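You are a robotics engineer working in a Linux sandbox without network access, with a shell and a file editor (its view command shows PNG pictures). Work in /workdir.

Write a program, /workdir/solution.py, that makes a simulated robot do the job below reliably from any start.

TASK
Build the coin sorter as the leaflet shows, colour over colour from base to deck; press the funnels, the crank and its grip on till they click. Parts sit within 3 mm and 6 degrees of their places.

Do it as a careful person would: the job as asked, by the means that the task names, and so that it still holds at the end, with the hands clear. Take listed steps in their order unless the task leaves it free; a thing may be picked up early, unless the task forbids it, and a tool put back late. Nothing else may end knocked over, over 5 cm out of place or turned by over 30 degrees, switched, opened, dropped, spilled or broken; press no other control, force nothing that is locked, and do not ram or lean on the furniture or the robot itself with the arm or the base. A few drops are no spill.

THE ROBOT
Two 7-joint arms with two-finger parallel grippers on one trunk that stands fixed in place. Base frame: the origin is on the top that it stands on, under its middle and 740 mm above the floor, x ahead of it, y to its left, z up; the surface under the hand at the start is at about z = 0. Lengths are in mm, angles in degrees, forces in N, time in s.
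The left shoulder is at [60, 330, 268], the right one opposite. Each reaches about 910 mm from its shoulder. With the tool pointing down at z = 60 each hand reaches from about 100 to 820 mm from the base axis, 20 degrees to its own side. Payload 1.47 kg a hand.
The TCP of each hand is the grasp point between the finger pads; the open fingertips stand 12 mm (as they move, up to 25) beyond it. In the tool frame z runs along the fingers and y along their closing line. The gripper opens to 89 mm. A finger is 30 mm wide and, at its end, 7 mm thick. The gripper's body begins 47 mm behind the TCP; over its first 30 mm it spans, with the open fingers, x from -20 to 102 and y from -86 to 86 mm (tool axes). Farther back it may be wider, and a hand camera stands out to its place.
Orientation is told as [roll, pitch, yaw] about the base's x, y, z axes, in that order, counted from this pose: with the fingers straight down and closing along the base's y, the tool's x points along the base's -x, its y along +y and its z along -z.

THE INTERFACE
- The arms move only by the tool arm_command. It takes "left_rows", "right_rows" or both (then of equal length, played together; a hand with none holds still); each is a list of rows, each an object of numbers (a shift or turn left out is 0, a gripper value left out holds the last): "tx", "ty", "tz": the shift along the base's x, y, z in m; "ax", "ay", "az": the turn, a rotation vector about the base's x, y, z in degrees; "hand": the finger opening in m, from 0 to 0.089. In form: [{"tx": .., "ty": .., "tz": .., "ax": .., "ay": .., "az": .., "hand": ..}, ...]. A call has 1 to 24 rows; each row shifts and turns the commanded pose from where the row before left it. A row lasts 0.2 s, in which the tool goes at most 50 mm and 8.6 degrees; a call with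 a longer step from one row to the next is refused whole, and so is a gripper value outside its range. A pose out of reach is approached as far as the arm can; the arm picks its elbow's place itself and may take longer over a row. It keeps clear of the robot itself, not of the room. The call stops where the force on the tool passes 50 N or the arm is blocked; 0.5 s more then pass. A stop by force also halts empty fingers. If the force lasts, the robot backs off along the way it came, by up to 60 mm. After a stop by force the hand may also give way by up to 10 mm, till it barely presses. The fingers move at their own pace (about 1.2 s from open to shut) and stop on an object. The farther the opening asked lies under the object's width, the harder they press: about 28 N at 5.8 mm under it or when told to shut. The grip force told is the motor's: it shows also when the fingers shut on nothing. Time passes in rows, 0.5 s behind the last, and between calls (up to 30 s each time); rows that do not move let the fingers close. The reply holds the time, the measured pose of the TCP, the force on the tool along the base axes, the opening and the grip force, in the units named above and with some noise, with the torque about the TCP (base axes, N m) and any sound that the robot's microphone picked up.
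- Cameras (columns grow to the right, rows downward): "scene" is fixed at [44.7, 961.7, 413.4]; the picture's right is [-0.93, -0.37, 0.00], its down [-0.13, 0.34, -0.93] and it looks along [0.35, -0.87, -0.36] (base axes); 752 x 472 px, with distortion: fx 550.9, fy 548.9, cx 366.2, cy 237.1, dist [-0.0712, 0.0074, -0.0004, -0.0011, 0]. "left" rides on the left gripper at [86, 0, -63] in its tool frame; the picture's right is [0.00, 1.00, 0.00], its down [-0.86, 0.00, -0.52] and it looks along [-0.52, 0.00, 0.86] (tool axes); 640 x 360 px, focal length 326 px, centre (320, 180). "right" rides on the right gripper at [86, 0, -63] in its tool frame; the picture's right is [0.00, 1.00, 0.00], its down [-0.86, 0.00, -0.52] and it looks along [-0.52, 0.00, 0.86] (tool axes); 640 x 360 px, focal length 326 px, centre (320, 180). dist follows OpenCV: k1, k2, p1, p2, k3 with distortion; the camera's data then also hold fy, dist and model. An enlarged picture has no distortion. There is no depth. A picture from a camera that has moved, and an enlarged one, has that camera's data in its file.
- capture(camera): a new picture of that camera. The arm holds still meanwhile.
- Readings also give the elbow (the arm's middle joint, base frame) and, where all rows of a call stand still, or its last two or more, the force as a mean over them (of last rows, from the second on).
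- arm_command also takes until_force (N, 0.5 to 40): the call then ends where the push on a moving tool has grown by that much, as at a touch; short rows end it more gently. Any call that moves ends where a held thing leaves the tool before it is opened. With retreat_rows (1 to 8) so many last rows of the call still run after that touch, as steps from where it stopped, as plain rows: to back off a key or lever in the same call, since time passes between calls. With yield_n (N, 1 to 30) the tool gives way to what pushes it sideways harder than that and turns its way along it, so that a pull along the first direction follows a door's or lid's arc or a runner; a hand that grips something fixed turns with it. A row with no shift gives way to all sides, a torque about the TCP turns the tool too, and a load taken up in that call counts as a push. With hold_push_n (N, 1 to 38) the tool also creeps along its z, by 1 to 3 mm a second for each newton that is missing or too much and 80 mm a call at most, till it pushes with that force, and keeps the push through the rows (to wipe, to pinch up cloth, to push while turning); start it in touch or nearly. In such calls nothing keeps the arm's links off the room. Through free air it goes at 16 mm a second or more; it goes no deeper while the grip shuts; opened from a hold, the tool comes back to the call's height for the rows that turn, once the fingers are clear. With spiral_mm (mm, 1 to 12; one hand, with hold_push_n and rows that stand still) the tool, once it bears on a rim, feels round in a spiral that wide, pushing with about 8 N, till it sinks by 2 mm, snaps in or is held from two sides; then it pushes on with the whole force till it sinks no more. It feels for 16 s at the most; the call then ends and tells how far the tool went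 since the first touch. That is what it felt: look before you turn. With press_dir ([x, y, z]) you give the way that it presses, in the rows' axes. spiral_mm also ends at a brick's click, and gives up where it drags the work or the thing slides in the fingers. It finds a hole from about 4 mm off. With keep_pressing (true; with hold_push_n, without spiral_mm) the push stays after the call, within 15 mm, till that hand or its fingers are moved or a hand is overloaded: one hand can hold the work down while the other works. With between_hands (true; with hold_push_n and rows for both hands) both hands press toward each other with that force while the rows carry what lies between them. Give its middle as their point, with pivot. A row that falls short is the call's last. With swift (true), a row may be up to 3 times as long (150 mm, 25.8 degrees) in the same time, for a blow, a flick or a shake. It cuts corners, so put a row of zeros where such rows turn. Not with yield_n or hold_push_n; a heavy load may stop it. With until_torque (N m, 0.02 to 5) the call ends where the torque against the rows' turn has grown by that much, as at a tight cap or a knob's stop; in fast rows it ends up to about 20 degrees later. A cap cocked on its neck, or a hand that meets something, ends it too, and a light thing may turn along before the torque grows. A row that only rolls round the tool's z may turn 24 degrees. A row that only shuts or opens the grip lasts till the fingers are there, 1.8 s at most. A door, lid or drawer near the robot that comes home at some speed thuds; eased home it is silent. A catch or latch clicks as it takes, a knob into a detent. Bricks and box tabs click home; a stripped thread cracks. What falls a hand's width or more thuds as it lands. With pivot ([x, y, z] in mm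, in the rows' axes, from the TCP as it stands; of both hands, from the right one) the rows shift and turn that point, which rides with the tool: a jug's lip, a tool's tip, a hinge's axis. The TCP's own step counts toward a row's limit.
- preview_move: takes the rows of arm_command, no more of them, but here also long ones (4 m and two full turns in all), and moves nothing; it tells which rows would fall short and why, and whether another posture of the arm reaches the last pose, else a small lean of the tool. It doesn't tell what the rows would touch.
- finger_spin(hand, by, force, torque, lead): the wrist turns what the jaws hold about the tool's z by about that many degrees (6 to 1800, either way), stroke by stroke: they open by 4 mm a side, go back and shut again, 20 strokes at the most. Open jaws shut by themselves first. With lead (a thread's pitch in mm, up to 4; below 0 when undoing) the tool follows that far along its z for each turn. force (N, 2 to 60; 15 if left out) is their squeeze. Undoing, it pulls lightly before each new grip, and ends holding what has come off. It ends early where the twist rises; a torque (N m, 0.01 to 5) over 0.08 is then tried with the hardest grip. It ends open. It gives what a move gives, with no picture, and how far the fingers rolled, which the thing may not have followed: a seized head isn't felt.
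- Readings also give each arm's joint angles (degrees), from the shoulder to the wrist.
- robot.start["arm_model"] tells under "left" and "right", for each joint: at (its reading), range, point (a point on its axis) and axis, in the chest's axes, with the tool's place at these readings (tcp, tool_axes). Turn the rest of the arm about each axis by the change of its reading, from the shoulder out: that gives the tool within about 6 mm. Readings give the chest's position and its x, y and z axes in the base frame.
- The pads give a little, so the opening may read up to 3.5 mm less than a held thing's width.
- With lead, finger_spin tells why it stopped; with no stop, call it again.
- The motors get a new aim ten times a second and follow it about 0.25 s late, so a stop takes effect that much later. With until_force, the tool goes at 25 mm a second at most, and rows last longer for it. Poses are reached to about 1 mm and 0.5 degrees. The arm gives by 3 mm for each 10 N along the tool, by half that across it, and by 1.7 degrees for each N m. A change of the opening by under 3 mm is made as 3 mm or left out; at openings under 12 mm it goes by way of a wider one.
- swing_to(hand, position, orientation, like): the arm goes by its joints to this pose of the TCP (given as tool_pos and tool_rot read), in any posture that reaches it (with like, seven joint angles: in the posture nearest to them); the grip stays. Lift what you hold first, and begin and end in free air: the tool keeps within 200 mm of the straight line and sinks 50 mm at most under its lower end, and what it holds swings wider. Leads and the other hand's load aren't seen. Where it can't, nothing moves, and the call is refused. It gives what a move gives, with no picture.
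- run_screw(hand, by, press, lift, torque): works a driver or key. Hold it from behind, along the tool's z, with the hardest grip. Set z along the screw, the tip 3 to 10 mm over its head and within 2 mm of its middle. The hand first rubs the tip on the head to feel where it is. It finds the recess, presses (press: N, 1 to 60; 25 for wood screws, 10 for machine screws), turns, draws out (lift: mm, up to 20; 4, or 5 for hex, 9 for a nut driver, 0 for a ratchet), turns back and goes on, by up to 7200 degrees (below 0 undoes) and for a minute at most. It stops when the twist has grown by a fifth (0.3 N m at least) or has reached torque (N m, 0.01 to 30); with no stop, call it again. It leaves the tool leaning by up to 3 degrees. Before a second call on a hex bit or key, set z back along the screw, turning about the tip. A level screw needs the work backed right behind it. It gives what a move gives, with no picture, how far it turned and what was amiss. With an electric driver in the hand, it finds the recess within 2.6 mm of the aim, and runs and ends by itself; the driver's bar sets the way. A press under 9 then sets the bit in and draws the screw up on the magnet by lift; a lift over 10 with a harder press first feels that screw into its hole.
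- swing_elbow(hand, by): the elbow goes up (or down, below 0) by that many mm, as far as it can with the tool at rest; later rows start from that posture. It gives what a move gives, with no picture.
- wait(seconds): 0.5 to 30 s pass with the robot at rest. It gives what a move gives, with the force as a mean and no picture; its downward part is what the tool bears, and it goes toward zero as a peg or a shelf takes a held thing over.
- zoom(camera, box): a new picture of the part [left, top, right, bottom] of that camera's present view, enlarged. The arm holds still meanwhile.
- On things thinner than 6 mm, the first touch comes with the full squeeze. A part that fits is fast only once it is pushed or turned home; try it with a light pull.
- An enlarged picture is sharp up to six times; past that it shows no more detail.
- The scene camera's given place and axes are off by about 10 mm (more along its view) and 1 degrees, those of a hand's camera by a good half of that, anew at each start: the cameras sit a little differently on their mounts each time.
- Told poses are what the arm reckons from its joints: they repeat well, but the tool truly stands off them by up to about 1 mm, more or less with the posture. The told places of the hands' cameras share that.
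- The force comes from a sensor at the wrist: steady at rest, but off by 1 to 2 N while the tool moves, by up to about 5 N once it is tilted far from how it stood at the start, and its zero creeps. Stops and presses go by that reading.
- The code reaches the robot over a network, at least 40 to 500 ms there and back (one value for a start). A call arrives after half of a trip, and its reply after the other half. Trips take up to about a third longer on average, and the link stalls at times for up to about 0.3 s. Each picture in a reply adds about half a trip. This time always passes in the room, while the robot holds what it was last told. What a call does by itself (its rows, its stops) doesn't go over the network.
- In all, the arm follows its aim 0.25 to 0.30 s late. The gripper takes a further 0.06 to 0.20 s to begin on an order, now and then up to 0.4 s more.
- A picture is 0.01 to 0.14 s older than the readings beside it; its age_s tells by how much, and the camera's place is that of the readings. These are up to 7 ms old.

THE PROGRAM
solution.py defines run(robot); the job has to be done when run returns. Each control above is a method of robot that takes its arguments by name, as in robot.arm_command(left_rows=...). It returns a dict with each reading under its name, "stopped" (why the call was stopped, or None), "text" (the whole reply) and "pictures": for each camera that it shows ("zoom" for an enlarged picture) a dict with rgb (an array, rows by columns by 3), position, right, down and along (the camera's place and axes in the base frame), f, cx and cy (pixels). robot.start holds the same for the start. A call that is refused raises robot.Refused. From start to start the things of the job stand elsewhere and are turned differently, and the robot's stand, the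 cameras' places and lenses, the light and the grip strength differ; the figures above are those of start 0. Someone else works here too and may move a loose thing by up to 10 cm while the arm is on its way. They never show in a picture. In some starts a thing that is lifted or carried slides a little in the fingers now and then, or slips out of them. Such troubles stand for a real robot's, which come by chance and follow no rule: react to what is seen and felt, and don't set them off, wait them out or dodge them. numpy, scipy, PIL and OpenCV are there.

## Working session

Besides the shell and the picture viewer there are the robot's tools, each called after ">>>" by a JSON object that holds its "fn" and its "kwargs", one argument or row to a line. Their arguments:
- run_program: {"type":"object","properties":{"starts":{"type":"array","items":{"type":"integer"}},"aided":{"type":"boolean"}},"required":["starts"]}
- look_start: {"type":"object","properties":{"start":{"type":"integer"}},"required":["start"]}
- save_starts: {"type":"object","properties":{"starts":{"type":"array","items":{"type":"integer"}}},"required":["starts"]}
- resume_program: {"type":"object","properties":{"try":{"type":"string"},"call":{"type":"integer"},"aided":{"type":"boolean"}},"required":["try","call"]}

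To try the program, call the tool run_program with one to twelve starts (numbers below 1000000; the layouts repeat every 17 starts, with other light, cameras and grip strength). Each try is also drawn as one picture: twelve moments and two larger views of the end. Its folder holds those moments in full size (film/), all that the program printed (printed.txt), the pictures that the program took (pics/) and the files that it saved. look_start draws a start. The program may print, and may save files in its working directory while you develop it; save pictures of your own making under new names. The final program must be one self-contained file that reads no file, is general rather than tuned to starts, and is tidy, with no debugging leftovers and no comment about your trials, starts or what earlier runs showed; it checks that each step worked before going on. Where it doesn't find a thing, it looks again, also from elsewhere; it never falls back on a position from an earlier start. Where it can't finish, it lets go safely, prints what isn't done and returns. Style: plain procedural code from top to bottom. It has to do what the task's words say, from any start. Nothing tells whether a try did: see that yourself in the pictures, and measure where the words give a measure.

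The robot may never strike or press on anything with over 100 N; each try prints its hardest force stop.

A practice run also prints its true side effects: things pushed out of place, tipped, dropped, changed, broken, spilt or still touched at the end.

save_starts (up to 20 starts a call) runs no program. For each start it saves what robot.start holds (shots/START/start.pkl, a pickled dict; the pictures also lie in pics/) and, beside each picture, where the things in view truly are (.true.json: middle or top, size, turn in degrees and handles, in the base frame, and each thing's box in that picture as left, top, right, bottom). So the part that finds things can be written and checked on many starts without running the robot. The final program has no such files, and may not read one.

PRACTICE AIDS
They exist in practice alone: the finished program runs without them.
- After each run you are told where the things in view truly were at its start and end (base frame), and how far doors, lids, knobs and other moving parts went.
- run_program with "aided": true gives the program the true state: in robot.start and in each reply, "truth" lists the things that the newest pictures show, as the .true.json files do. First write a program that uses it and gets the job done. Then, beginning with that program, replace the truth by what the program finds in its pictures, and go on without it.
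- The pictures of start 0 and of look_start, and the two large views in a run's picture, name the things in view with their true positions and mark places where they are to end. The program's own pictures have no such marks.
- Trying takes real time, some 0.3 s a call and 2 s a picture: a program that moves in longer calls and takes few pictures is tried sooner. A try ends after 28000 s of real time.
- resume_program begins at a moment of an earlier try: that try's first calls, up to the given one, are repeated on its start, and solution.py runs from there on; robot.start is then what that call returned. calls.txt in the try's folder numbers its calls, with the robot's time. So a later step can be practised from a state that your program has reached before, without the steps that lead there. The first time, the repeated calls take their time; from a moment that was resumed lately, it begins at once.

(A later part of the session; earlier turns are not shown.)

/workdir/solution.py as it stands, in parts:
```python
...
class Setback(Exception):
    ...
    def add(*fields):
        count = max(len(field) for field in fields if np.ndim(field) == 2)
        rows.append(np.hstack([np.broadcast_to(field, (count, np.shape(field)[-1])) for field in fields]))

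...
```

```bash
cd /workdir/dev; cat src/f_survey.py src/g_plan.py; diff /tmp/src_034/g_plan.py src/g_plan.py; diff /tmp/src_034/i_main.py src/i_main.py
```

```text
# ---------------------------------------------------------------- learning where everything is

FOUND = 0.42
SURVEY = {'right': [(430, -260), (430, 0), (160, -220), (160, 20)],
          'left': [(430, 240), (430, 480), (200, 480), (190, 240)]}
SEARCH_ORDER = ['base', 'deck', 'hopper ring', 'star wheel', 'funnel', 'tube', 'pillar', 'crank', 'grip']


def area_around(point, reach):
    return np.array([point[:2] - reach, point[:2] + reach])


def loose_parts(job):
    return [item for item in job.kit if item not in job.built and not item.missing]


def look_over_bench(job, lean):
    """Pictures of the whole bench, from the hands that are free."""
    shots = []
    for name, targets in SURVEY.items():
        for target in targets:
            for arm in sorted(free_arms(job), key=lambda arm: arm.name != name):
                try:
                    go_and_face(job, [arm], np.array([*target, 0.0]), 430, lean)
                except Setback:
                    continue
                shots.append(photograph(job, arm))
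                break
    if not shots:
        raise Setback('the bench cannot be looked over')
    return shots


def calibrate(job, arm, base):
    """Learn how the camera truly sits on this hand, from pictures of the base.

    Those of the whole bench count too: only where the base is off the middle do they show the camera's roll.
    """
    for _ in range(3):
        views = [(330, 15), (290, 30), (290, 30), (340, 45), (330, 30)]
        shots = [shot for shot in job.overview if shot.arm is arm]
        shots += look_around(job, [arm], middle_of(base), views, base, margin=0)
        sightings = [(shot, *find(base, [shot], [], area_around(middle_of(base), 95), heights=(0,))) for shot in shots]
        sightings = [(shot, pose) for shot, quality, pose in sightings if quality > 0.3]
        sightings = [(shot, pose) for shot, pose in sightings if norm((pose - sightings[-1][1])[:3, 3]) < 25]
        if len(sightings) < 4:
            continue
        corners = np.c_[CORNERS, np.full(4, base.high[2])]
        pixels = [project(shot, place(pose, corners)) for shot, pose in sightings]
        last = sightings[-1][1]
        rough = shift(*last[:2, 3]) @ turn(2, yaw_of(last))

        def misses(change):
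            arm.mount = varied(np.eye(4), change[:6])
            base.pose = rough @ shift(*change[6:8]) @ turn(2, change[8])
            return np.concatenate([(project(shot, place(base.pose, corners)) - seen).ravel()
                                   for (shot, _), seen in zip(sightings, pixels)] + [change[:3] / 6, change[3:6]])

        misses(least_squares(misses, np.zeros(9), loss='soft_l1').x)
        base.pose, share = fit(base, base.pose, list(map(first, sightings)), [3, 3, 0.01, 0.01, 0.01, 2],
                               widths=(8, 5, 3, 2, 1.5), mount_slack=[4, 4, 6, 1, 1, 1])
        if share > 0.55:
            return
    raise Setback(f'the {arm.name} camera cannot be calibrated on the base')


def heights_for(item):
    """What a part may lie on: the bench, a tray, the deck's strips or what it was last seen on."""
    heights = [0, TRAY_TOP] + [20] * (item.kind == 'deck')
    last = 0 if item.missing else underside(item, item.pose)
    return heights + [last] * bool(last > max(heights) + 4)


def note_pose(item, quality, pose):
    """Take a pose that was found for a part, if it is good enough; a round part gets its x axis upmost."""
    item.missing = quality < FOUND
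    if not item.missing:
        pose = shift(z=max(0, -underside(item, pose))) @ pose
        upright = item.period or abs(pose[2, 2]) > 0.999
        item.pose = pose if upright else pose @ turn(2, np.degrees(np.arctan2(pose[2, 1], pose[2, 0])))
    return not item.missing


def inspect(job, item):
    """Look closely from two sides at where a part seems to be; tell whether it is there, or else rule the spot out."""
    middle, reach = middle_of(item), 190 + norm(item.high - item.low) / 2
    try:
        shots = look_around(job, free_arms(job), middle, [(reach, 35)] * 2, item)
        sighting = find(item, shots, seen_things(job, item), area_around(middle, 15), heights=heights_for(item))
    except Setback:
        sighting = 0, None
    item.ruled_out = [] if note_pose(item, *sighting) else item.ruled_out + [middle]
    return not item.missing


def check_loose_parts(job, shots):
    """Mark as missing the loose parts that the pictures should show and do not."""
    for item in loose_parts(job):
        things = seen_things(job, item)
        showing = [shot for shot in shots if shown_part(item, item.pose, [shot], things) > 0.9]
        if showing and settle(item, item.pose, showing, things, 3)[0] < 0.25:
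            item.missing = True


def search_levels(job, item, shots, area):
    """Lists of guesses at where a part lies: on the bench, on the base or on the deck.

    Its likeliest rest gets a search of its own, so that the many other ones cannot crowd it out.
    """
    things = seen_things(job, item)
    searches = [(area, item.rests[:1], (0, TRAY_TOP)), (area, None, (0, TRAY_TOP))]
    for floor in (other for other in things if other.name in ('base', 'deck')):
        tops = (21,) if floor.kind == 'base' else (6, 10.5)
        searches.append((area_around(floor.pose[:3, 3], 110), None, floor.pose[2, 3] + np.array(tops)))
    return [guesses(item, shots, things, *search) for search in searches]


def locate(job, item):
    """Search for a missing part: round the place where it was last, then over the whole bench from new angles."""
    if item.vain_searches == 3:
        return False
    item.ruled_out = []
    for lean in ([None] if item.pose is not None else []) + [15, 30]:
        if lean is None:
            target = middle_of(item) * (1, 1, 0)
            shots, area = look_around(job, free_arms(job), target, [(420, 15)] * 2), area_around(target, 180)
        else:
            shots, area = look_over_bench(job, lean), BENCH
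        check_loose_parts(job, shots)
        things, levels = seen_things(job, item), search_levels(job, item, shots, area)
        for _ in range(3):
            quality, pose = max((best_fit(item, shots, things, guessed) for guessed in levels), key=first)
            if not note_pose(item, 1.25 * quality, pose):
                break
            if inspect(job, item):
                return True
    item.vain_searches += 1
    return False


def spot_parts(job):
    """Search the first pictures for the missing parts, and tell which of those found need a closer look."""
    doubtful = []
    for item in sorted((item for item in job.kit if item.missing), key=lambda item: SEARCH_ORDER.index(item.kind)):
        rests = item.rests[:1 if item.kind in ('pillar', 'crank') else 4]
        quality, pose = find(item, job.overview, seen_things(job), rests=rests, heights=heights_for(item))
        deceptive = item.kind in ('pillar', 'crank', 'grip') or item.ruled_out
        if note_pose(item, quality, pose) and (deceptive or quality < 0.52 or pose[2, 2] < 0.9):
            doubtful.append(item)
    return doubtful


def survey(job):
    """Find the base, calibrate both cameras on it, and find the leaflet and the parts."""
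    base, shots = job.kit[0], job.overview
    unknown = thing('unknown', [block(90, 900, -900, 900, 0, 130), block(490, 900, -900, 900, 0, 280)], np.eye(4))
    job.room.append(unknown)
    for arm in job.arms.values():
        choose_rest(job, arm)
    for lean in (0, 15, 30):
        shots += look_over_bench(job, lean)
        for arm in {shot.arm for shot in shots}:
            balance_white(arm, [shot for shot in shots if shot.arm is arm])
        if note_pose(base, *max((find(base, [shot], [], heights=(0,)) for shot in shots), key=first)):
            break
    else:
        raise Setback('the base is not to be found')
    for arm in reversed(job.arms.values()):
        calibrate(job, arm, base)
    leaflet = find_leaflet(shots)
    job.room.append(thing('leaflet', [block(530, 900, -900, 900, 0, 280)], np.eye(4)) if leaflet.missing else leaflet)
    for _ in range(2):
        doubtful = spot_parts(job)
        if not any(item.missing for item in job.kit):
            job.room = [item for item in job.room if item is not unknown]
        for item in doubtful:
            inspect(job, item)
    for item in job.kit:
        if item.missing:
            locate(job, item)
    job.room = [item for item in job.room if item is not unknown]
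    job.room += [thing('holder', [lathe([(10, 0), (17, 0), (17, 21), (10, 21)])], shift(*item.pose[:2, 3]))
                 for item in loose_parts(job) if item.kind == 'pillar']
# ---------------------------------------------------------------- planning a transfer

CRUISING_HEIGHT = 135.0
# By how much the fingers stand wider than a part, to take it and to let it go.
PICK_PLAY, TIGHT_PLAY, RELEASE_PLAY = 14.0, 6.0, 10.0
# Grasps that cost this much serve only to set a part aside or to turn it over.
MAKESHIFT = 150
SLIGHT, ASLANT = (0, 20, -20), (45, -45, 60, -60, 75, -75, 90, -90)


def grasp_of(width, low, tilt=0, frame=LEVEL, across=None, cost=0):
    """A way to hold a part: the tool's pose in the part's frame, leaning by tilt from the z axis of a frame on it.

    The fingers reach down to the height low in that frame, and by across past its axis. A lean that brings the
    camera low costs more, since the camera then judges distances poorly.
    """
    cos, sin = around(1, abs(tilt))
    across = 15 * cos + 10 * sin if across is None else across
    tip = shift(np.sign(tilt) * (15 * cos - across), 0, low + 15 * sin)
    pose = frame @ tip @ turn(1, tilt) @ FINGERS_DOWN @ shift(z=-fingertip(width))
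    return Record(pose=pose, width=width, cost=cost + max(0.8 * tilt, -1.3 * tilt))


def crank_grasps():
    """The crank is held by its sides at the hole; as makeshifts elsewhere along it, by its faces, or by its ends."""
    grasps = [grasp_of(22, 2.5, tilt, frame) for tilt in SLIGHT for frame in shift(3) @ turn(2, (0, 180))]
    for roll, tilt in product((0, 90, 180, 270), (0, 25, -25, 50, -50)):
        width, low, places = (12, -6, (-4, 15)) if roll % 180 else (22, -3.5, (-4, 22, 48))
        grasps += [grasp_of(width, low, tilt, frame, around(30, tilt)[0], MAKESHIFT + roll / 9)
                   for x in places for frame in shift(x, 0, 6) @ turn(0, roll) @ turn(2, (0, 180))]
    return grasps + [grasp_of(66, low, tilt, frame, 9, MAKESHIFT) for low, roll in ((-4, 0), (-2, 180))
                     for tilt in ASLANT[:4] for frame in shift(22, 0, 6) @ turn(0, roll) @ turn(2, (90, 270))]


def round_grasps(item):
    """A round part is held across its upper end; as makeshifts across its lower end, by a tip, or from end to end."""
    low, low_aslant, low_inverted = {'tube': (38, 28, 22), 'funnel': (13, 7, 16.3), 'pillar': (74, 62, 40),
                                     'grip': (8, 2.5, 0)}[item.kind]
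    width, length, across = 2 * item.high[1], item.high[2], min(item.high[1] - 2.5, 12)
    grasps = [grasp_of(width, low - abs(tilt) / 6, tilt) for tilt in (0, 15, -15, 30, -30)]
    grasps += [grasp_of(width, low_aslant, tilt, across=across) for tilt in ASLANT]
    if item.kind == 'funnel':
        # Upside down, it is taken by its collar.
        width, across = 2 * (TUBE_RADIUS[item.colour] + 3.2), 17
    else:
        # The fingertips cross the axis at the height tip.
        tip = {'tube': 52, 'pillar': 87, 'grip': 14}[item.kind]
        for end in (LEVEL, end_over_end(item))[:2 - item.two_ended]:
            for tilt in (25, -25, *ASLANT):
                cos, sin = around(1, abs(tilt))
                low = tip - max(0, 30 * cos - across) * sin / cos
                grasps.append(grasp_of(width, low, tilt, end, across, MAKESHIFT + 30))
            grasps += [grasp_of(width, tip, 0, end @ shift(x), cost=MAKESHIFT + 30) for x in (-8, 0, 8)]
    grasps += [grasp_of(width, low_inverted, tilt, end_over_end(item), across, MAKESHIFT) for tilt in ASLANT]
    if length < OPEN:
        endways = shift(*item.middle) @ turn(2, 90) @ turn(0, 90)
        grasps += [grasp_of(length, low, tilt, endways, 7, MAKESHIFT + 3 * (low + 7))
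                   for low, tilt in ((-7, 5), (-7, -5), (-7, 30), (-7, -30), (-1, 5), (-1, -5))]
    return grasps


def grasps_of(item):
    """The ways to hold a part, the best first."""
    if item.kind == 'deck':
        grasps = [grasp_of(12, 9, tilt, frame) for tilt in SLIGHT for frame in turn(2, range(0, 360, 30))]
    elif item.kind == 'hopper ring':
        grasps = [grasp_of(5, 14, tilt, frame) for tilt in SLIGHT for frame in shift(60.6) @ turn(2, (90, 270))]
    elif item.kind == 'star wheel':
        grasps = [grasp_of(26, 22, tilt, frame) for tilt in SLIGHT for frame in turn(2, (0, 30, 60))]
    else:
        grasps = crank_grasps() if item.kind == 'crank' else round_grasps(item)
    return sorted(grasps, key=cost_of)


def stations(item, pose, grasp, depth=12):
    """Poses of the tool about a grasp: drawn far back, just clear of the part, at it, and lifted with it."""
    tool = pose @ grasp
    clear = fingertip(0) - place(inverse(grasp), item.skin)[:, 2].min() + 8
    far = np.clip((CRUISING_HEIGHT + 25 - tool[2, 3]) / max(-tool[2, 2], 0.1), clear + 40, max(150, clear + 40))
    rise = max(CRUISING_HEIGHT - underside(item, pose), depth + 25)
    return tool @ shift(z=-far), tool @ shift(z=-clear), tool, shift(z=rise) @ tool


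def crowding(job, item, pose, grasp, opening, depth=12):
    """How tight it is for the gripper on its way to and from a grasp; infinite where it would touch something."""
    far, near, tool, lifted = stations(item, pose, grasp, depth)
    balls = gripper_balls(opening)
    centres = place(np.array([far, near, (near + tool) / 2, tool, (tool + lifted) / 2, lifted]), balls[:, :3])
    radii = balls[:, 3] + 4 * (balls[:, 3] > 0)
    floor = np.where(radii > 0, TRAY_TOP, np.clip(underside(item, pose), 0, TRAY_TOP))
    if (centres[..., 2] - radii - floor).min() < 1:
        return np.inf
    body = [other for other in job.room if other.name in ('foot', 'stand')]
    gaps = np.minimum(distance(obstacles(job, [item]), centres, radii + 20), distance(body, centres, radii + 32) - 12)
    gaps = (gaps - radii).min(0)
    return np.inf if gaps.min() < 1.2 else (np.exp(-gaps / 5) * (1 + radii / 2)).sum()


def hidden_part(job, item, pose, tool):
    """How much of a part other things hide from the camera of a tool, from 0 to 1."""
    points = place(pose, item.skin[::len(item.skin) // 12 + 1])
    return 1 - in_plain_sight(place(tool, CAMERA[:3, 3]), points, seen_things(job, item)).mean()


def best_way(job, arm, item, poses, grasp, openings, depth=None):
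    """The best of the poses of a part to take it in, or with a depth to put it in; None if there is none.

    The fingers get the first of the openings for which there is room. A way costs more where the camera
    will not see the part, and where the tool stood when something went wrong.
    """
    ways = []
    for pose in (pose for pose in poses if (pose @ grasp)[2, 2] < 0.1):
        for rank, opening in enumerate(openings):
            cost = 25 * rank + crowding(job, item, pose, grasp, opening, depth or 12)
            if np.isfinite(cost):
                break
        else:
            continue
        far, near, tool, lifted = stations(item, pose, grasp, depth or 12)
        found = best_posture(job, arm, [far, tool, lifted] if depth is None else [lifted, tool, far])
        if found is None:
            continue
        if depth is None:
            cost += 50 * (hidden_part(job, item, pose, far) + hidden_part(job, item, pose, near))
        else:
            cost += 150 * hidden_part(job, item, shift(z=depth + 22) @ pose, shift(z=depth + 22) @ tool)
        cost += 60 * sum(norm((tool - other)[:3, 3]) < 12 and np.abs(tool - other)[:3, :3].max() < 0.2
                         for other in job.shunned)
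        ways.append(Record(cost=cost + found[0], arm=arm, grasp=grasp, pose=pose, joints=found[1], opening=opening))
    return min(ways, key=cost_of, default=None)


def plan_transfer(job, item, goals, depth):
    """The best arm and grasp to take a part to one of the goals, which lie that deep in other parts; or None."""
    best, poses = None, alike_poses(item, item.pose)
    for grasp in grasps_of(item):
        if (best and best.cost < grasp.cost + 45) or (depth and grasp.cost >= MAKESHIFT):
            break
        for arm in job.arms.values():
            way = best_way(job, arm, item, poses, grasp.pose, (grasp.width + PICK_PLAY, grasp.width + TIGHT_PLAY))
            onward = way and best_way(job, arm, item, goals, grasp.pose, [grasp.width + RELEASE_PLAY], depth)
            if onward:
                way.cost, way.width = way.cost + onward.cost + grasp.cost + 10 * arm.resting, grasp.width
                best = min(best or way, way, key=cost_of)
    return best


def plan_step(job, step):
    return plan_transfer(job, step.item, same_poses(step.item, goal_of(step)), step.depth)


def plan_ahead(job, step, pose):
    """The plan for a step as it would be with its part in this pose, once the steps before it are done."""
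    present = [item.pose for item in job.kit]
    for earlier in job.steps[:job.steps.index(step)]:
        earlier.item.pose = goal_of(earlier)
    step.item.pose = pose
    plan = plan_step(job, step)
    for item, kept in zip(job.kit, present):
        item.pose = kept
    return plan


def bare_share(job, spots, radius):
    """How much of the ground about each spot the first pictures show as bare bench, from 0 to 1."""
    patch = np.vstack([around(radius * share, range(0, 360, 30)) for share in (0.4, 1)])
    patches = spots[:, None] + np.c_[patch, np.zeros(len(patch))]
    return np.max([(sample(colour_layer(shot, 'wood'), project(shot, patches))
                    * in_picture(project(shot, patches))).mean(1) for shot in job.overview], 0)


def spare_places(job, item):
    """For each arm, up to three spots of bare bench that have much room about them."""
    spots = np.mgrid[140:520:20, -380:600:20, 0:1].reshape(3, -1).T.astype(float)
    radius = norm(item.high - item.low) / 2 + 12
    bare = bare_share(job, spots, radius)
    room = distance(obstacles(job), spots + 15 * UP, 120.0)
    room = np.minimum(room, distance(job.kit[:1], spots, 200.0) - 50)
    chosen = []
    for arm in job.arms.values():
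        stretch = norm(spots[:, :2] - arm.shoulder[:2])
        merit = np.where((bare > 0.85) & (room > radius) & (stretch < 560), room - np.abs(stretch - 380) / 6, -np.inf)
        for _ in range(3):
            if np.isfinite(merit.max()):
                chosen.append(spots[merit.argmax()])
                merit[norm(spots - chosen[-1]) < 70] = -np.inf
    return chosen


def places_aside(job, item):
    """Places to put a part down in, upright ones and lying ones; each is a stack of poses that are as good."""
    upright = [turn(2, range(0, 360, 30)) @ grounded(item, LEVEL)] * (item.kind != 'pillar')
    lying = [turn(2, yaw) @ grounded(item, rest) @ turn(2, [0] if item.period else [90, 270])
             for rest in item.rests if abs(rest[2, 2]) < 0.5 for yaw in range(0, 360, 45)]
    spots = spare_places(job, item)
    return [[shift(*spot) @ poses for spot in spots for poses in kind] for kind in (upright, lying) if kind and spots]


def plan_aside(job, step):
    """A plan and the goals to move a part to a spare place, best to one from which it can go straight in; or None."""
    item, kinds = step.item, places_aside(job, step.item)
    plans = [plan_transfer(job, item, np.concatenate(places), 0) for places in kinds]
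    for places in (places for places, plan in zip(kinds, plans) if plan):
        onward = [plan_ahead(job, step, poses[0]) for poses in places]
        costs = np.array([plan.cost if plan else np.inf for plan in onward])
        for limit in (costs.min() + 30, 1000) if np.isfinite(costs.min()) else ():
            goals = np.concatenate([poses for poses, cost in zip(places, costs) if cost < limit])
            plan = plan_transfer(job, item, goals, 0)
            if plan:
                return plan, goals
    return next(((plan, np.concatenate(places)) for places, plan in zip(kinds, plans) if plan), None)


def lies_open(job, item, pose):
    """Whether the gripper has room for some grasp of a part in this pose."""
    return any(np.isfinite(crowding(job, item, turned, grasp.pose, grasp.width + PICK_PLAY))
               for grasp in grasps_of(item) for turned in alike_poses(item, pose) if (turned @ grasp.pose)[2, 2] < -0.4)


def stroke_gains(job, item, strokes):
    """How much each of some ever longer strokes brings a part into the open; none may go over a ledge."""
    things, skin = obstacles(job, [item]), place(item.pose, item.skin[::len(item.skin) // 80 + 1])
    points, ground = skin + strokes[:, None], underside(item, item.pose)
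    shadows = points * (1, 1, 0) + ground * UP
    tightness = sum(np.exp(-distance(things, shadows + rise * UP, 100.0) / reach).mean(1)
                    for rise, reach in ((14, 12), (90, 30)))
    passable = distance(things, points + 3 * UP, 0.0).min(1) > -2.5
    borne = (ground < 15) | ((distance(things, shadows, 8.0) < 7).mean(1) > 0.7)
    strokes = strokes[:np.cumprod(passable & borne).sum()]
    opened = [k > 0 and lies_open(job, item, shift(*stroke) @ item.pose) for k, stroke in enumerate(strokes)]
    return 300 * (tightness[0] - tightness[:len(strokes)]) + 150 * np.array(opened) - norm(strokes) / 4


def shoving_poses(item, heading):
    """Poses of the tool to shove a part this way with the shut fingertips, from behind it or else from on top of it.

    Each comes with its cost, which grows the more it leans and pushes off centre, and with whether it is on top.
    """
    ahead, balls, tips_down = turn(2, heading), gripper_balls(0), FINGERS_DOWN @ shift(z=-fingertip(0))
    skin, middle = place(inverse(ahead) @ item.pose, item.skin), place(inverse(ahead), middle_of(item))
    rear = np.array([skin[:, 0].min() - 4, skin[skin[:, 0] < skin[:, 0].min() + 6, 1].mean(), skin[:, 2].min() + 4])
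    slants = [turn(2, side) @ turn(1, lean) @ turn(2, -side) for lean in (20, 40) for side in range(0, 360, 45)]
    for slant, roll, aside in product([LEVEL] + slants, range(0, 360, 90), (0, -5, 5)):
        tool = slant @ turn(2, roll) @ tips_down
        tips = place(tool, balls[balls[:, 3] == 0, :3])
        tips = tips[tips[:, 2] < tips[:, 2].min() + 15]
        cost = angle_between(slant[:3, 2], UP) / 2 + 3 * abs(rear[1] - aside - middle[1])
        yield ahead @ shift(*(rear - (tips[:, 0].max(), aside, tips[:, 2].min()))) @ tool, cost, False
    top = skin[skin[:, 2] > skin[:, 2].max() - 1].mean(0)
    for lead, roll in product((0, 4, 8), (0, 180)):
        yield ahead @ shift(*(top + (lead, 0, 0))) @ turn(2, roll) @ tips_down, 130 + 5 * lead, True


def plan_shove(job, item):
    """A way to set the fingertips to a part, with the stroke that shoves it into the open; or None."""
    lengthways = yaw_of(item.pose if item.kind == 'crank' else item.pose @ turn(1, -90))
    options, ways = [], []
    for heading in np.r_[lengthways + np.arange(0, 360, 30), yaw_of(job.kit[0].pose) + np.arange(0, 360, 90)]:
        strokes = np.outer([0, 10, 20, 35, 50, 70, 90], [*around(1, heading), 0])
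        gains = stroke_gains(job, item, strokes)
        for tool, cost, on_top in shoving_poses(item, heading) if (gains > 8).any() else ():
            grasp, tightest = inverse(item.pose) @ tool, 0
            for stroke, gain in zip(strokes, gains):
                tightest = max(tightest, crowding(job, item, shift(*stroke) @ item.pose, grasp, 0))
                if not np.isfinite(tightest):
                    break
                if gain > 8:
                    options.append((cost + tightest - gain, grasp, stroke, on_top))
    for cost, grasp, stroke, on_top in sorted(options, key=first)[:80]:
        for arm in free_arms(job):
            way = best_way(job, arm, item, [item.pose], grasp, [0])
            onward = way and best_way(job, arm, item, [shift(*stroke) @ item.pose], grasp, [0])
            if onward:
                way.cost, way.stroke, way.on_top = cost + max(way.cost, onward.cost) / 2, stroke, on_top
                ways.append(way)
    return min(ways, key=cost_of, default=None)
```

```bash
cd /workdir/dev; cat > chk.py <<'E'
import ast,sys,builtins,re
src=open('../solution.py').read()
t=ast.parse(src)
defs={}
for n in t.body:
    if isinstance(n,(ast.FunctionDef,ast.ClassDef)): defs.setdefault(n.name,[]).append(n.lineno)
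    elif isinstance(n,ast.Assign):
        for x in n.targets:
            for y in ast.walk(x):
                if isinstance(y,ast.Name): defs.setdefault(y.id,[]).append(n.lineno)
    elif isinstance(n,(ast.Import,ast.ImportFrom)):
        for a in n.names: defs.setdefault((a.asname or a.name).split('.')[0],[]).append(n.lineno)
loads={y.id for y in ast.walk(t) if isinstance(y,ast.Name) and isinstance(y.ctx,ast.Load)}
print('unused',[d for d in defs if d not in loads])
print('dups',[d for d,v in defs.items() if len(v)>1])
for f in t.body:
    if isinstance(f,ast.FunctionDef):
        st=set()
        for y in ast.walk(f):
            if isinstance(y,ast.Name) and isinstance(y.ctx,ast.Store): st.add(y.id)
            if isinstance(y,ast.arg): st.add(y.arg)
            if isinstance(y,ast.FunctionDef) and y is not f: st.add(y.name)
            if isinstance(y,ast.ExceptHandler) and y.name: st.add(y.name)
        ld={y.id for y in ast.walk(f) if isinstance(y,ast.Name) and isinstance(y.ctx,ast.Load)}
        und=[x for x in ld if x not in st and x not in defs and not hasattr(builtins,x)]
        un=[x for x in st if x not in ld and x!='_']
        if und or un: print(f.name,'undefined',und,'unused',un)
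# arity check
sig={f.name:f for f in t.body if isinstance(f,ast.FunctionDef)}
for c in ast.walk(t):
    if isinstance(c,ast.Call) and isinstance(c.func,ast.Name) and c.func.id in sig:
        f=sig[c.func.id]
        if any(isinstance(a,ast.Starred) for a in c.args) or any(k.arg is None for k in c.keywords): continue
        n=len(c.args); names=[a.arg for a in f.args.args]; nd=len(f.args.defaults)
        need=names[:len(names)-nd]
        got=set(names[:n])|{k.arg for k in c.keywords}
        if (n>len(names) and not f.args.vararg) or any(x not in got for x in need) or (not f.args.kwarg and any(k.arg not in names for k in c.keywords)):
            print('arity',c.lineno,c.func.id)
print('long',[i+1 for i,l in enumerate(src.split('\n')) if len(l)>120])
E
python chk.py; cat resume.py; cat harness.py | head -120
```

```text
unused ['run']
dups []
long []
# ---- dev only: go on from a moment of an earlier try
import json
CASE = json.load(open('/workdir/dev/case.json'))
def oldshot(d, n, arms):
    D = pickle.load(open(f'{d}/shot{n}.pkl', 'rb'))
    return Record(arm=arms[D['arm']], rgb=cv2.imdecode(D['png'], 1), tool=D['tool'], focal=D['focal'], centre=D['centre'],
                  fingers=thing('fingers', finger_solids(D['opening']), D['tool']), layers={}, n=n, D=D)
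def _run(robot):
    t = robot.start.get('time_s', None)
    C = min(CASE, key=lambda c: abs(c['time'] - t)); log('resume', C, t)
    d = f"/workdir/runs/{C['run']:03d}_start{C['start']}"
    start = pickle.load(open(f"/workdir/shots/{C['start']}/start.pkl", 'rb')); kit = make_kit()
    job = Record(robot=robot, readings={**start, **robot.start}, sounds='', room=make_room(), kit=kit, built=kit[:1],
                 steps=make_steps(kit), arms={name: make_arm(start, name) for name in HANDS}, overview=[], shunned=[], dice=np.random.default_rng(0))
    job.overview = [oldshot(d, k, job.arms) for k in range(1, 9)]
    for k in range(19, C['shot'] + 1):
        s = oldshot(d, k, job.arms); s.arm.mount, s.arm.gains = s.D['mount'], s.D['gains']
    for k in range(C['shot'] + 1, 400):
        if all(np.abs(a.mount - np.eye(4)).max() > 0 for a in job.arms.values()): break
        x = oldshot(d, k, job.arms); x.arm.mount, x.arm.gains = x.D['mount'], x.D['gains']
    for p, q in zip(kit, s.D['poses']): p.pose, p.missing = q, q is None
    for name, pose in s.D['room']:
        if name == 'leaflet': L = make_leaflet(); L.pose, L.missing = pose, False; job.room.append(L)
        if name == 'holder': job.room.append(thing('holder', [lathe([(10, 0), (17, 0), (17, 21), (10, 21)])], pose))
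    for step in job.steps:
        if step.item.pose is not None and step.anchor in job.built and pose_error(step.item, step.item.pose, goal_of(step))[0] < 2 and step.item is not kit[C['item']]:
            job.built.append(step.item); step.clicked = step.clicks
    pause(job)
    for arm in job.arms.values():
        arm.aim = tool_of(job, arm); now = joints_of(job, arm)
        spot = shift(330, 1.25 * arm.shoulder[1] + 90 * (arm.shoulder[1] < 0), 350)
        arm.resting = norm((arm.aim - spot)[:3, 3]) < 10
        arm.rest = now if arm.resting else min(filter(None, [best_posture(job, arm, [spot @ turn(2, yaw) @ FINGERS_DOWN]) for yaw in range(0, 360, 30)]), key=first)[1]
    item = kit[C['item']]
    if 'built' in C:
        job.built = kit[:1]
        for step in job.steps[:C['built']]: count_as_built(job, step); step.clicked = step.clicks
    else: item.missing, item.pose = True, shift(*C['at'])
    if C.get('shove'):
        locate(job, item); shove(job, item)
    job.last_stop = None
    if 'built' not in C: recover(job, Setback('resumed'))
    try: build(job); print('crank', set_crank(job))
    except Setback as e: print('Stopped', e)
# ---- dev harness
import pickle, time, copy, sys, traceback
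np.set_printoptions(precision=1, suppress=True, linewidth=250)
LOG = open('log.txt', 'w', buffering=1)
DEV = Record(job=None, t=0, n=0, calls=0, depth=0, text='')
def log(*a): print(f'{DEV.t:6.1f} #{DEV.calls:<4d}' + ' ' * DEV.depth, *a, file=LOG)
def brief(v):
    if isinstance(v, np.ndarray):
        if v.shape == (4, 4): return f'<{v[:3, 3]} z{(v[:3, 2] * 100).round().astype(int)} a{np.degrees(np.arctan2(v[1, 0], v[0, 0])):.1f}>'
        return str(v) if v.size < 10 else '[..]'
    if hasattr(v, 'name'): return v.name
    if hasattr(v, 'item') and hasattr(v, 'anchor'): return v.item.name
    if hasattr(v, 'rgb'): return f'shot{v.n}'
    if hasattr(v, 'joints'): return f'plan {v.arm.name} c{v.cost:.0f} tool {brief(v.pose @ v.grasp)} q{v.joints.round()}' + (f' stroke {v.stroke} top {v.on_top}' if hasattr(v, 'stroke') else '')
    if isinstance(v, (float, np.floating)): return f'{v:.2f}'
    if isinstance(v, (tuple, list)): return '(' + ','.join(map(brief, v[:8])) + ')' if len(v) < 9 else '(..)'
    return '' if isinstance(v, Record) else str(v)
def wrap(name, args=(), start=False, after=None, quiet=False):
    f = globals()[name]
    def g(*a, **k):
        t = time.process_time(); head = name + ' ' + ' '.join(brief(a[i]) for i in args if i < len(a))
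        if start: log('>', head)
        DEV.depth += 1
        try: r = f(*a, **k)
        except Setback as e:
            DEV.depth -= 1; log(head, '!!', e); raise
        DEV.depth -= 1; t = time.process_time() - t
        if quiet and r is None and DEV.depth > 1: return r
        if not start or r is not None or after: log(head, '=', brief(r), after(*a) if after else '', f'[{t:.0f}s]' if t > 2 else '')
        return r
    globals()[name] = g
_order = order
def order(job, control, **k):
    DEV.job = job; DEV.calls += 1
    try: r = _order(job, control, **k)
    except Setback as e:
        log('REFUSED', control, str(e.__context__)[:200], k.get('like') and np.array(k['like']).round()); raise
    DEV.t = r.get('time_s', DEV.t)
    extra = [l for l in r['text'].split('\n') if l and not l.startswith(('left_', 'right_', 'chest', 'head pan', 'time_s', 'left j', 'right j'))]
    text = ' / '.join(extra).replace('the force on the tool changed by as much as was asked', 'touch').split('; the commanded')
    if extra and control not in ('capture', 'zoom'): log('   |', control, text[0][:200], r.get('heard', '') if len(text) > 1 else '')
    return r
_photograph = photograph
def photograph(job, arm, *a, **k):
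    s = _photograph(job, arm, *a, **k); DEV.n += 1; s.n = DEV.n
    pickle.dump(dict(arm=arm.name, mount=arm.mount, gains=arm.gains, tool=s.tool, focal=s.focal, centre=s.centre, opening=opening_of(job, arm),
                     png=cv2.imencode('.png', s.rgb)[1], poses=[None if p.missing else p.pose for p in job.kit], room=[(t.name, t.pose) for t in job.room],
                     load=arm.load and job.kit.index(arm.load)), open(f'shot{s.n}.pkl', 'wb'))
    return s
_fit = fit
def fit(item, pose, shots, *a, **k):
    r = _fit(item, pose, shots, *a, **k); DEV.share = r[1]; DEV.fits = getattr(DEV, 'fits', 0) + 1
    return r
_bear = bear
def bear(job, arm, zero, push):
    log(f'  bear {push}: at', tool_of(job, arm)[:3, 3], 'aim', arm.aim[:3, 3], 'F', force_of(job, arm) - zero, 'w', opening_of(job, arm)); return _bear(job, arm, zero, push)
_measure_load = measure_load
def measure_load(job, arm, shot):
    g = arm.grasp; DEV.fits = 0
    try: _measure_load(job, arm, shot)
    finally:
        DEV.share = fit(arm.load, arm.load.pose, [shot], [.01] * 6, widths=(2, 1.5))[1]
        m = arm.load.middle; d = arm.grasp @ inverse(g)
        log(f'measure_load shot{shot.n} d', place(arm.grasp, m) - place(g, m), Rotation.from_matrix(d[:3, :3]).as_rotvec(degrees=True), f'share {DEV.share:.2f} fits {DEV.fits} w', opening_of(job, arm))
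_settle = settle
def settle(*a, **k):
    r = _settle(*a, **k); DEV.q = r[0]; return r
_note = note_pose
def note_pose(item, quality, pose):
    DEV.q = quality; return _note(item, quality, pose)
sh = lambda job, item, *a: f'{DEV.share:.2f} {brief(item.pose)}'
qu = lambda job, item, *a: f'q{DEV.q:.2f} {brief(item.pose)}'
_find = find
def find(item, shots, things, area=BENCH, *a, **k):
    t = time.process_time(); r = _find(item, shots, things, area, *a, **k)
    if np.ptp(area[:, 0]) > 40 and (item.kind != 'base' or len(shots) > 1): log('find', item.name, f'{shots[0].n}-{shots[-1].n}', brief(r), f'[{time.process_time() - t:.0f}s]')
    return r
_stands = stands_as
def stands_as(job, arm, joints):
    r = _stands(job, arm, joints)
    if not r or np.abs(joints_of(job, arm) - joints).max() > 10: log('POSTURE', r, 'is', joints_of(job, arm).round(), 'wanted', joints.round())
    return r
wrap('calibrate', (1,), after=lambda job, arm, base: f'{DEV.share:.2f} {brief(base.pose)} mount {arm.mount[:3, 3]}')
wrap('inspect', (1,), after=lambda job, item: f'shot{DEV.n} ' + qu(job, item)); wrap('locate', (1,), True); wrap('plan_transfer', (1,), quiet=True); wrap('plan_shove', (1,)); wrap('follow', (1, 2), after=qu)
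wrap('measure_anchor', (1,), after=sh); wrap('push_home', (2,), after=lambda job, arm, *a: brief(tool_of(job, arm)) + job.sounds.strip())
wrap('sits_right', (1, 2), after=lambda job, step, s: f'q{DEV.q:.2f} off {(inverse(goal_of(step)) @ step.item.pose)[:3, 3]} {brief(pose_error(step.item, step.item.pose, goal_of(step)))}')
wrap('do_step', (1,), True); wrap('withdraw', (1,), True); wrap('carry', (1,), after=lambda job, arm, *a: f'{joints_of(job, arm).round()}')
for name in ('shove', 'set_aside', 'press', 'put_back', 'look_over_base', 'set_crank', 'turn_crank'): wrap(name, (1,), True)
wrap('fell_into_place', (1,), True); wrap('locate_anchor', (2,), True); wrap('spare_places', (1,)); wrap('check_loose_parts', (), after=lambda job, s: [i.name for i in job.kit if i.missing])
_run = run
def run(robot):
    t = time.time()
    try: _run(robot)
    except Exception:
        log(traceback.format_exc()); print('CRASH', traceback.format_exc()[-300:])
    log('end; cpu', round(time.process_time()), 'wall', round(time.time() - t))
```

```bash
cd /workdir/dev; cat src/b_arm.py
```

```text
# ---------------------------------------------------------------- the arms

HANDS = ('right', 'left')
UPPER_ARM, FOREARM, WRIST = np.array([(52.5, 0, 293), (-77.5, 0, 342.5), (-76, 0, 247)])
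# Balls (link, x, y, z, radius) that cover the right arm; the left one is its mirror image.
LINK_BALLS = np.array([
    (0, 0, 0, -70, 50), (0, 0, 0, 0, 54), (1, 0, 45, 0, 52), (1, 0, 82, 0, 50), (1, 0, 78, 60, 48),
    (1, 0, 40, 115, 50), (1, 0, 0, 165, 48), (2, -52, 0, -80, 48), (2, -25, 0, -35, 50), (2, 0, 5, 0, 50),
    (3, 0, -35, 0, 50), (3, 0, -76, 0, 48), (3, -45, -62, 35, 48), (3, -72, -25, 85, 48), (3, -77, 0, 135, 46),
    (3, -77, 0, 185, 44), (4, 0, -10, -115, 42), (4, 0, -52, -70, 32), (4, 0, -72, -30, 30), (4, 0, -62, 0, 38),
    (5, 0, -10, 0, 44), (5, 0, 28, 0, 44), (5, -76, 0, -10, 46), (5, -76, 0, 35, 44), (5, -76, 0, 75, 42)], float)
# Balls (x, y, z, radius) in the tool frame: the gripper's body, the box on its back and the camera.
PALM_BALLS = np.array([
    (0, -28, -70, 25), (0, 0, -70, 25), (0, 28, -70, 25), (0, -20, -105, 35), (0, 20, -105, 35),
    (0, -16, -138, 38), (0, 16, -138, 38), (0, -48, -165, 14), (0, 48, -165, 14), (-38, 0, -96, 25),
    (-38, 0, -118, 25), (58, 0, -108, 14), (89, 0, -84, 23)], float)
# How far each joint may turn in one swing that is asked of the robot.
LONGEST_LEG = np.array([25, 20, 25, 20, 30, 25, 60])
OPEN = 88.0
ROOMY = 30.0


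def fingertip(opening):
    """How far the fingertips stand beyond the TCP; they swing on links."""
    return np.sqrt(55 ** 2 - (opening / 2 - 9) ** 2) - 30


def finger_solids(opening):
    tip, y = fingertip(opening), opening / 2
    pieces = [(15, 0, 7, tip - 10, tip), (15, 0, 14, tip - 34, tip - 10), (12, -1, 19, tip - 52, tip - 34),
              (9, 4, 40, tip - 75, tip - 52)]
    return [block(-half, half, *sorted((side * (y + inner), side * (y + outer))), z0, z1)
            for half, inner, outer, z0, z1 in pieces for side in (-1, 1)]


def gripper_balls(opening):
    """Balls in the tool frame that cover the gripper at this opening; the fingers are set with points."""
    tip, balls = fingertip(opening), []
    for side in (-1, 1):
        for out, back in ((0, 0), (7, 0), (0, 9), (14, 10), (0, 20), (14, 20), (0, 33), (14, 33)):
            balls += [(x, side * (opening / 2 + out), tip - back, 0) for x in np.linspace(-15, 15, 7)]
        balls += [(0, side * (opening / 2 + out), tip - back, 12) for out, back in ((8, 44), (22, 58), (35, 72))]
    return np.vstack([PALM_BALLS, balls])


def make_room():
    """What stands fixed, apart from the bench: the robot's feet and mast, and the room that the arms must keep to."""
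    foot = lathe([(0, 0), (64, 0), (64, 11), (47, 12), (47, 200), (0, 200)])
    leads = block(-95, -40, -25, 25, 0, 70)
    stand = [lathe([(0, 0), (52, 0), (52, 85), (0, 85)]), block(-95, 75, -28, 28, 60, 115)]
    mast = lathe([(0, 0), (28, 0), (28, 1100), (0, 1100)])
    bounds = [block(-900, 1500, -1500, -485, -50, 1500), block(725, 1500, -1500, 1500, -50, 1500)]
    return [thing('foot', [foot, leads], shift(60, -330, 0)), thing('foot', [foot, leads], shift(60, 330, 0)),
            thing('stand', stand, np.eye(4)), thing('mast', [mast], shift(0, 0, 100) @ turn(1, -16)),
            thing('bounds', bounds, np.eye(4))]


def make_arm(start, name):
    model = start['arm_model'][name]
    side = np.sign(model['axis'][0][2])
    return Record(name=name, shoulder=np.add(start['chest position'], model['point'][1]),
                  signs=np.array([side, 1, side, 1, side, 1, side]), limits=np.array(model['range']),
                  balls=LINK_BALLS * [1, 1, side, 1, 1], mount=np.eye(4), gains=np.ones(3),
                  rest=np.array(start[name + '_joint angles'], float), resting=True, aim=None,
                  load=None, grasp=None, width=0.0, refused=[])


def link_poses(arm, joints):
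    """The poses of the six links and of the tool, for one posture or a stack of them."""
    angles = np.asarray(joints, float) * arm.signs
    offsets = {0: arm.shoulder, 3: UPPER_ARM, 4: FOREARM, 6: WRIST}
    poses, pose = [], np.eye(4)
    for i in range(7):
        pose = pose @ shift(*offsets.get(i, (0, 0, 0))) @ turn(1 if i % 2 else 2, angles[..., i])
        poses.append(pose)
    poses[2] = poses[2] @ shift(*UPPER_ARM)
    poses[6] = poses[6] @ turn(2, 180)
    return poses


def postures(arm, tool, margin=7.0):
    """All postures that give this pose of the tool, found by going through the last joint's range."""
    def bearing(v, i, j):
        return np.degrees(np.arctan2(v[..., i], v[..., j]))

    last = np.arange(-174.0, 175.0, 3.0)
    wrist = tool @ turn(2, 180 - last) @ shift(*-WRIST)
    reach = wrist[:, :3, 3] - arm.shoulder
    upper, fore = norm(UPPER_ARM), norm(FOREARM)
    found = []
    with np.errstate(invalid='ignore'):
        bend = np.degrees(np.arccos((norm(reach) ** 2 - upper ** 2 - fore ** 2) / (2 * upper * fore)))
        elbow = bend + bearing(UPPER_ARM, 0, 2) - bearing(FOREARM, 0, 2)
        in_forearm = turn(1, -elbow)[:, :3, :3] @ UPPER_ARM + FOREARM
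        in_wrist = np.einsum('nij,ni->nj', wrist[:, :3, :3], reach)
        spread = np.degrees(np.arccos(in_forearm[:, 2] / np.hypot(in_wrist[:, 0], in_wrist[:, 2])))
        for pitch in (spread - bearing(in_wrist, 0, 2), -spread - bearing(in_wrist, 0, 2)):
            pitched = np.einsum('nij,nj->ni', turn(1, pitch)[:, :3, :3], in_wrist)
            roll = bearing(in_forearm, 1, 0) - bearing(pitched, 1, 0)
            rest = wrist @ turn(1, -pitch) @ turn(2, -roll) @ turn(1, -elbow)
            for k in (1, -1):
                swivel = bearing(k * rest[:, :, 2], 1, 0)
                third = np.degrees(np.arctan2(k * rest[:, 2, 1], -k * rest[:, 2, 0]))
                found.append(np.c_[swivel, k * np.degrees(np.arccos(rest[:, 2, 2])), third, elbow, roll, pitch, last])
    joints = (np.concatenate(found) * arm.signs + 180) % 360 - 180
    return joints[((joints > arm.limits[:, 0] + margin) & (joints < arm.limits[:, 1] - margin)).all(1)]


def arm_balls(arm, joints):
    """Centres (posture, ball, xyz) and radii of the balls of the links and the palm, and the tool's poses."""
    poses = link_poses(arm, np.atleast_2d(joints))
    centres = [place(poses[i], arm.balls[arm.balls[:, 0] == i, 1:4]) for i in range(6)]
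    centres.append(place(poses[6], PALM_BALLS[:, :3]))
    return np.concatenate(centres, 1), np.r_[arm.balls[:, 4], PALM_BALLS[:, 3]], poses[6]


def obstacles(job, without=()):
    """Everything whose place is known, except what the hands carry."""
    skip = [*without, *(arm.load for arm in job.arms.values())]
    return [item for item in job.room + job.kit if not item.missing and item not in skip]


def seen_things(job, item=None):
    """What may hide a part or take up its place."""
    return [other for other in obstacles(job, [item]) if other.name not in ('bounds', 'unknown', 'holder')]


def room_for(things, centres, radii, limit=ROOMY):
    """The least gap between each set of balls and the things or the bench."""
    gaps = np.minimum(distance(things, centres, radii + limit), centres[..., 2]) - radii
    return gaps.min(-1)


def arm_room(job, arm, joints):
    """For each posture, the least gap around the arm's links: to the room, the other arm at rest and itself."""
    centres, radii, _ = arm_balls(arm, joints)
    link = np.r_[arm.balls[:, 0], np.full(len(PALM_BALLS), 6)]
    moving = (link >= 2) & (link <= 5)
    gap = room_for(obstacles(job), centres[:, moving], radii[moving])
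    other = other_arm(job, arm)
    others, other_radii, tool = arm_balls(other, other.rest)
    others = np.concatenate([others, place(tool, np.array([(0, -30, -10), (0, 30, -10)]))], 1)
    other_radii = np.r_[other_radii, 40, 40]
    pairs = [(link >= 2, others, other_radii + 15), (link >= 4, centres[:, link <= 2], radii[link <= 2]),
             (link == 6, centres[:, (link == 3) | (link == 4)], radii[(link == 3) | (link == 4)] - 10)]
    for own, fixed, fixed_radii in pairs:
        apart = norm(centres[:, own, None] - fixed[:, None]) - radii[own, None] - fixed_radii
        gap = np.minimum(gap, apart.min((1, 2)))
    return gap


def hand_balls(job, arm):
    """The gripper as it is now, with what it carries."""
    balls = gripper_balls(opening_of(job, arm))
    if arm.load is None:
        return balls
    skin = place(arm.grasp, arm.load.skin)
    return np.vstack([balls, np.c_[skin, np.zeros(len(skin))]])


def posture_cost(job, arm, joints):
    """Low for an upright elbow, a wrist that is not folded back, and joints clear of their ends and near at hand."""
    slack = np.minimum(joints - arm.limits[:, 0], arm.limits[:, 1] - joints)
    elbow_height = link_poses(arm, joints)[2][:, 2, 3]
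    remote = np.abs(joints - joints_of(job, arm)) @ [1, 1, 1, 1, 1, 1, 0.25]
    return (np.maximum(25 - slack, 0).sum(1) + np.maximum(520 - elbow_height, 0) / 5 + remote / 12
            + np.maximum(np.abs(joints[:, [0, 2, 4]]) - 90, 0).sum(1) / 3 + np.maximum(15 - joints[:, 5], 0) / 3)


def was_refused(arm, joints):
    """Which of the postures are close, in the joints given, to one that the arm could not get to."""
    return (np.abs(joints[:, None] - np.reshape(arm.refused, (-1, 7))[:, :joints.shape[1]]).max(2) < 10).any(1)


def best_posture(job, arm, tools):
    """The best way to stand at the first of some poses so that the arm can go on through the others.

    Gives (cost, joints), or None.
    """
    starts = postures(arm, tools[0])
    if not len(starts):
        return None
    gap, current, drift = arm_room(job, arm, starts), starts, 0
    for tool in tools[1:]:
        options = postures(arm, tool)
        if not len(options):
            return None
        apart = norm(current[:, None] - options[None])
        current, drift = options[apart.argmin(1)], drift + apart.min(1)
        gap = np.minimum(gap, arm_room(job, arm, current))
    cost = (posture_cost(job, arm, starts) + posture_cost(job, arm, current)) / 2 + (ROOMY - gap) * 1.5 + drift / 10
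    cost[(gap < 6) | (drift > 45 * (len(tools) - 1)) | was_refused(arm, starts[:, :6])] = np.inf
    best = cost.argmin()
    return (cost[best], starts[best]) if np.isfinite(cost[best]) else None


# ---------------------------------------------------------------- talking to the robot

def order(job, control, **arguments):
    """Call the robot and keep its readings and the sounds that it heard."""
    try:
        reply = getattr(job.robot, control)(**arguments)
    except job.robot.Refused:
        raise Setback(f'the robot refused {control}') from None
    job.readings.update({key: value for key, value in reply.items() if key.startswith(HANDS)})
    job.sounds += ' ' + str(reply.get('heard', ''))
    job.last_stop = str(reply.get('stopped') or 'it fell short').split(';')[0].split(': ')[-1]
    for arm in job.arms.values():
        if arm.load is not None:
            arm.load.pose = tool_of(job, arm) @ arm.grasp
    return reply


def other_arm(job, arm):
    return next(other for other in job.arms.values() if other is not arm)


def free_arms(job):
    return [arm for arm in job.arms.values() if arm.load is None]


def joints_of(job, arm):
    return np.array(job.readings[arm.name + '_joint angles'], float)


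def opening_of(job, arm):
    return float(job.readings[arm.name + '_grip_width'])


def force_of(job, arm):
    return np.array(job.readings[arm.name + '_contact_force'], float)


def tool_of(job, arm):
    roll, pitch, yaw = job.readings[arm.name + '_tool_rot']
    return shift(*job.readings[arm.name + '_tool_pos']) @ turn(2, yaw) @ turn(1, pitch) @ turn(0, roll) @ FINGERS_DOWN


def rows_between(start, goal, stride):
    step = goal[:3, 3] - start[:3, 3]
    spin = Rotation.from_matrix(goal[:3, :3] @ start[:3, :3].T).as_rotvec(degrees=True)
    count = int(min(24, max(norm(step) / stride, norm(spin) / 4) + 1))
    values = np.r_[step / 1000, spin] / count
    return [dict(zip(('tx', 'ty', 'tz', 'ax', 'ay', 'az'), values.tolist()))] * count


def move(job, arm, goal, stride=20.0, **options):
    """Take the tool straight to a pose. Tells whether it went all the way without being stopped."""
    start = arm.aim
    reply = order(job, 'arm_command', **{arm.name + '_rows': rows_between(start, goal, stride)}, **options)
    tool = tool_of(job, arm)
    if not reply['stopped'] and 'short' not in reply['text']:
        arm.aim = goal
        return True
    arm.aim = tool
    if arm.load is None and 'left the tool' in reply['text']:
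        return move(job, arm, goal, stride, **options)
    if "row's line" in reply['text']:
        line = unit(goal[:3, 3] - start[:3, 3])
        arm.aim = shift(*(line * (line @ (tool - start)[:3, 3]))) @ start
    return False


def must_move(job, arm, goal, **options):
    if not move(job, arm, goal, **options):
        raise Setback(f'the {arm.name} hand was stopped on its way ({job.last_stop})')


def pause(job):
    """Let the arms come to rest, and take fresh readings."""
    order(job, 'wait', seconds=0.5)


def set_fingers(job, arm, opening):
    order(job, 'arm_command', **{arm.name + '_rows': [{'hand': float(np.clip(opening, 0, OPEN)) / 1000}]})


def swing_room(job, arm, balls, way):
    """For each posture on a way, the gaps round the hand and round the links."""
    centres = place(link_poses(arm, way)[6], balls[:, :3])
    return np.c_[room_for(obstacles(job), centres, balls[:, 3]), arm_room(job, arm, way) + 10]


def plan_swings(job, arm, goal):
    """Postures by way of which the arm gets to the goal, in clear swings of its joints; or None."""
    start, balls = joints_of(job, arm), hand_balls(job, arm)
    ends = np.array([start, goal])
    margins, end_tools = np.minimum(swing_room(job, arm, balls, ends).min(0) - 2, 20), link_poses(arm, ends)[6]
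    lean = angle_between(end_tools[:, :3, 2], -UP).max() + 30

    def clear(a, b):
        way = np.linspace(a, b, int(np.abs(b - a).max() / 4) + 3)
        tools = link_poses(arm, way)[6]
        path = tools[:, :3, 3]
        if (norm(path - np.linspace(path[0], path[-1], len(path))).max() > 150
                or path[:, 2].min() < min(path[0, 2], path[-1, 2]) - 35
                or angle_between(tools[:, :3, 2], -UP).max() > lean
                or was_refused(arm, way[np.abs(way - start).max(1) > 8]).any()):
            return False
        return all((swing_room(job, arm, balls, way[k::3]) >= margins).all() for k in range(3))

    def straightened(path):
        if len(path) == 1:
            return []
        k = next(k for k in range(len(path) - 1, 0, -1) if k == 1 or clear(path[0], path[k]))
        return [path[k]] + straightened(path[k:])

    if clear(start, goal):
        return [goal]
    # Two trees of clear swings, first straight up from either end, then at random, until they meet.
    trees = [[[start]], [[goal]]]
    rises = [(side, height) for height in (50, 100, 170) for side in (0, 1)]
    for attempt in range(400):
        side = attempt % 2
        if attempt < len(rises):
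            options = postures(arm, shift(z=rises[attempt][1]) @ end_tools[side])
            if not len(options):
                continue
            target = options[norm(options - trees[side][0][0]).argmin()]
        else:
            target = start + (goal - start) * job.dice.random() + job.dice.normal(0, 10 + attempt / 8, 7)
            target = np.clip(target, arm.limits[:, 0] + 8, arm.limits[:, 1] - 8)
        branch = min(trees[side], key=lambda path: norm(path[-1] - target))
        target = branch[-1] + (target - branch[-1]) * min(1, 60 / max(norm((target - branch[-1])[:6]), 1))
        if not clear(branch[-1], target):
            continue
        trees[side].append(branch + [target])
        for facing in sorted(trees[1 - side], key=lambda path: norm(path[-1] - target))[:4]:
            if clear(target, facing[-1]):
                path = branch + [target] + facing[::-1]
                return straightened(path[::-1] if side else path)
    return None


def swing_leg(job, arm, joints):
    """Make a short swing, or where the robot refuses that, a straight move; tell whether it did either."""
    tool = link_poses(arm, joints)[6]
    angles = Rotation.from_matrix((tool @ FINGERS_DOWN)[:3, :3]).as_euler('xyz', degrees=True)
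    try:
        stopped = order(job, 'swing_to', hand=arm.name, position=tool[:3, 3].tolist(), orientation=angles.tolist(),
                        like=joints.tolist())['stopped']
    except Setback:
        try:
            return move(job, arm, tool, until_force=8)
        except Setback:
            return False
    arm.aim = tool_of(job, arm) if stopped else tool
    if stopped:
        arm.refused.append(joints)
        raise Setback(f'the {arm.name} arm was stopped on its way ({job.last_stop})')
    return True


def stands_as(job, arm, joints):
    """Whether the arm has the shape of a posture; with the upper arm upright, unlike angles give the same shape."""
    return all(norm((now - wanted)[:3, 3]) < 50 for now, wanted in link_poses(arm, [joints_of(job, arm), joints]))


def swing(job, arm, goal):
    """Swing the joints evenly to a posture; tell whether the robot did it.

    It is done in short legs, since on a long one the robot may choose another way and knows nothing of the room.
    """
    start = joints_of(job, arm)
    legs = int((np.abs(goal - start) / LONGEST_LEG).max()) + 1
    for joints in np.linspace(start, goal, legs + 1)[1:]:
        if not (swing_leg(job, arm, joints) and stands_as(job, arm, joints)):
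            arm.refused.append(joints)
            return False
    return True


def travel(job, arm, goal):
    """Bring the arm to a posture through free air; the other arm goes to its rest first."""
    park(job, other_arm(job, arm))
    arm.resting = False
    arm.refused = [joints for joints in arm.refused if np.abs(joints - goal).max() >= 10]
    for _ in range(4):
        swings = None if was_refused(arm, goal[None])[0] else plan_swings(job, arm, goal)
        if swings is None:
            break
        if all(swing(job, arm, joints) for joints in swings):
            return
    arm.refused.append(goal)
    raise Setback(f'the {arm.name} arm has no clear way')


def park(job, arm):
    if not arm.resting:
        travel(job, arm, arm.rest)
        arm.resting = True


def choose_rest(job, arm):
    """Give the arm a place to wait in, high up on its own side, and take it there."""
    spot = shift(330, 1.25 * arm.shoulder[1] + 90 * (arm.shoulder[1] < 0), 350)
    options = [best_posture(job, arm, [spot @ turn(2, yaw) @ FINGERS_DOWN]) for yaw in range(0, 360, 30)]
    arm.rest, arm.resting = min(filter(None, options), key=first)[1], False
    park(job, arm)
```

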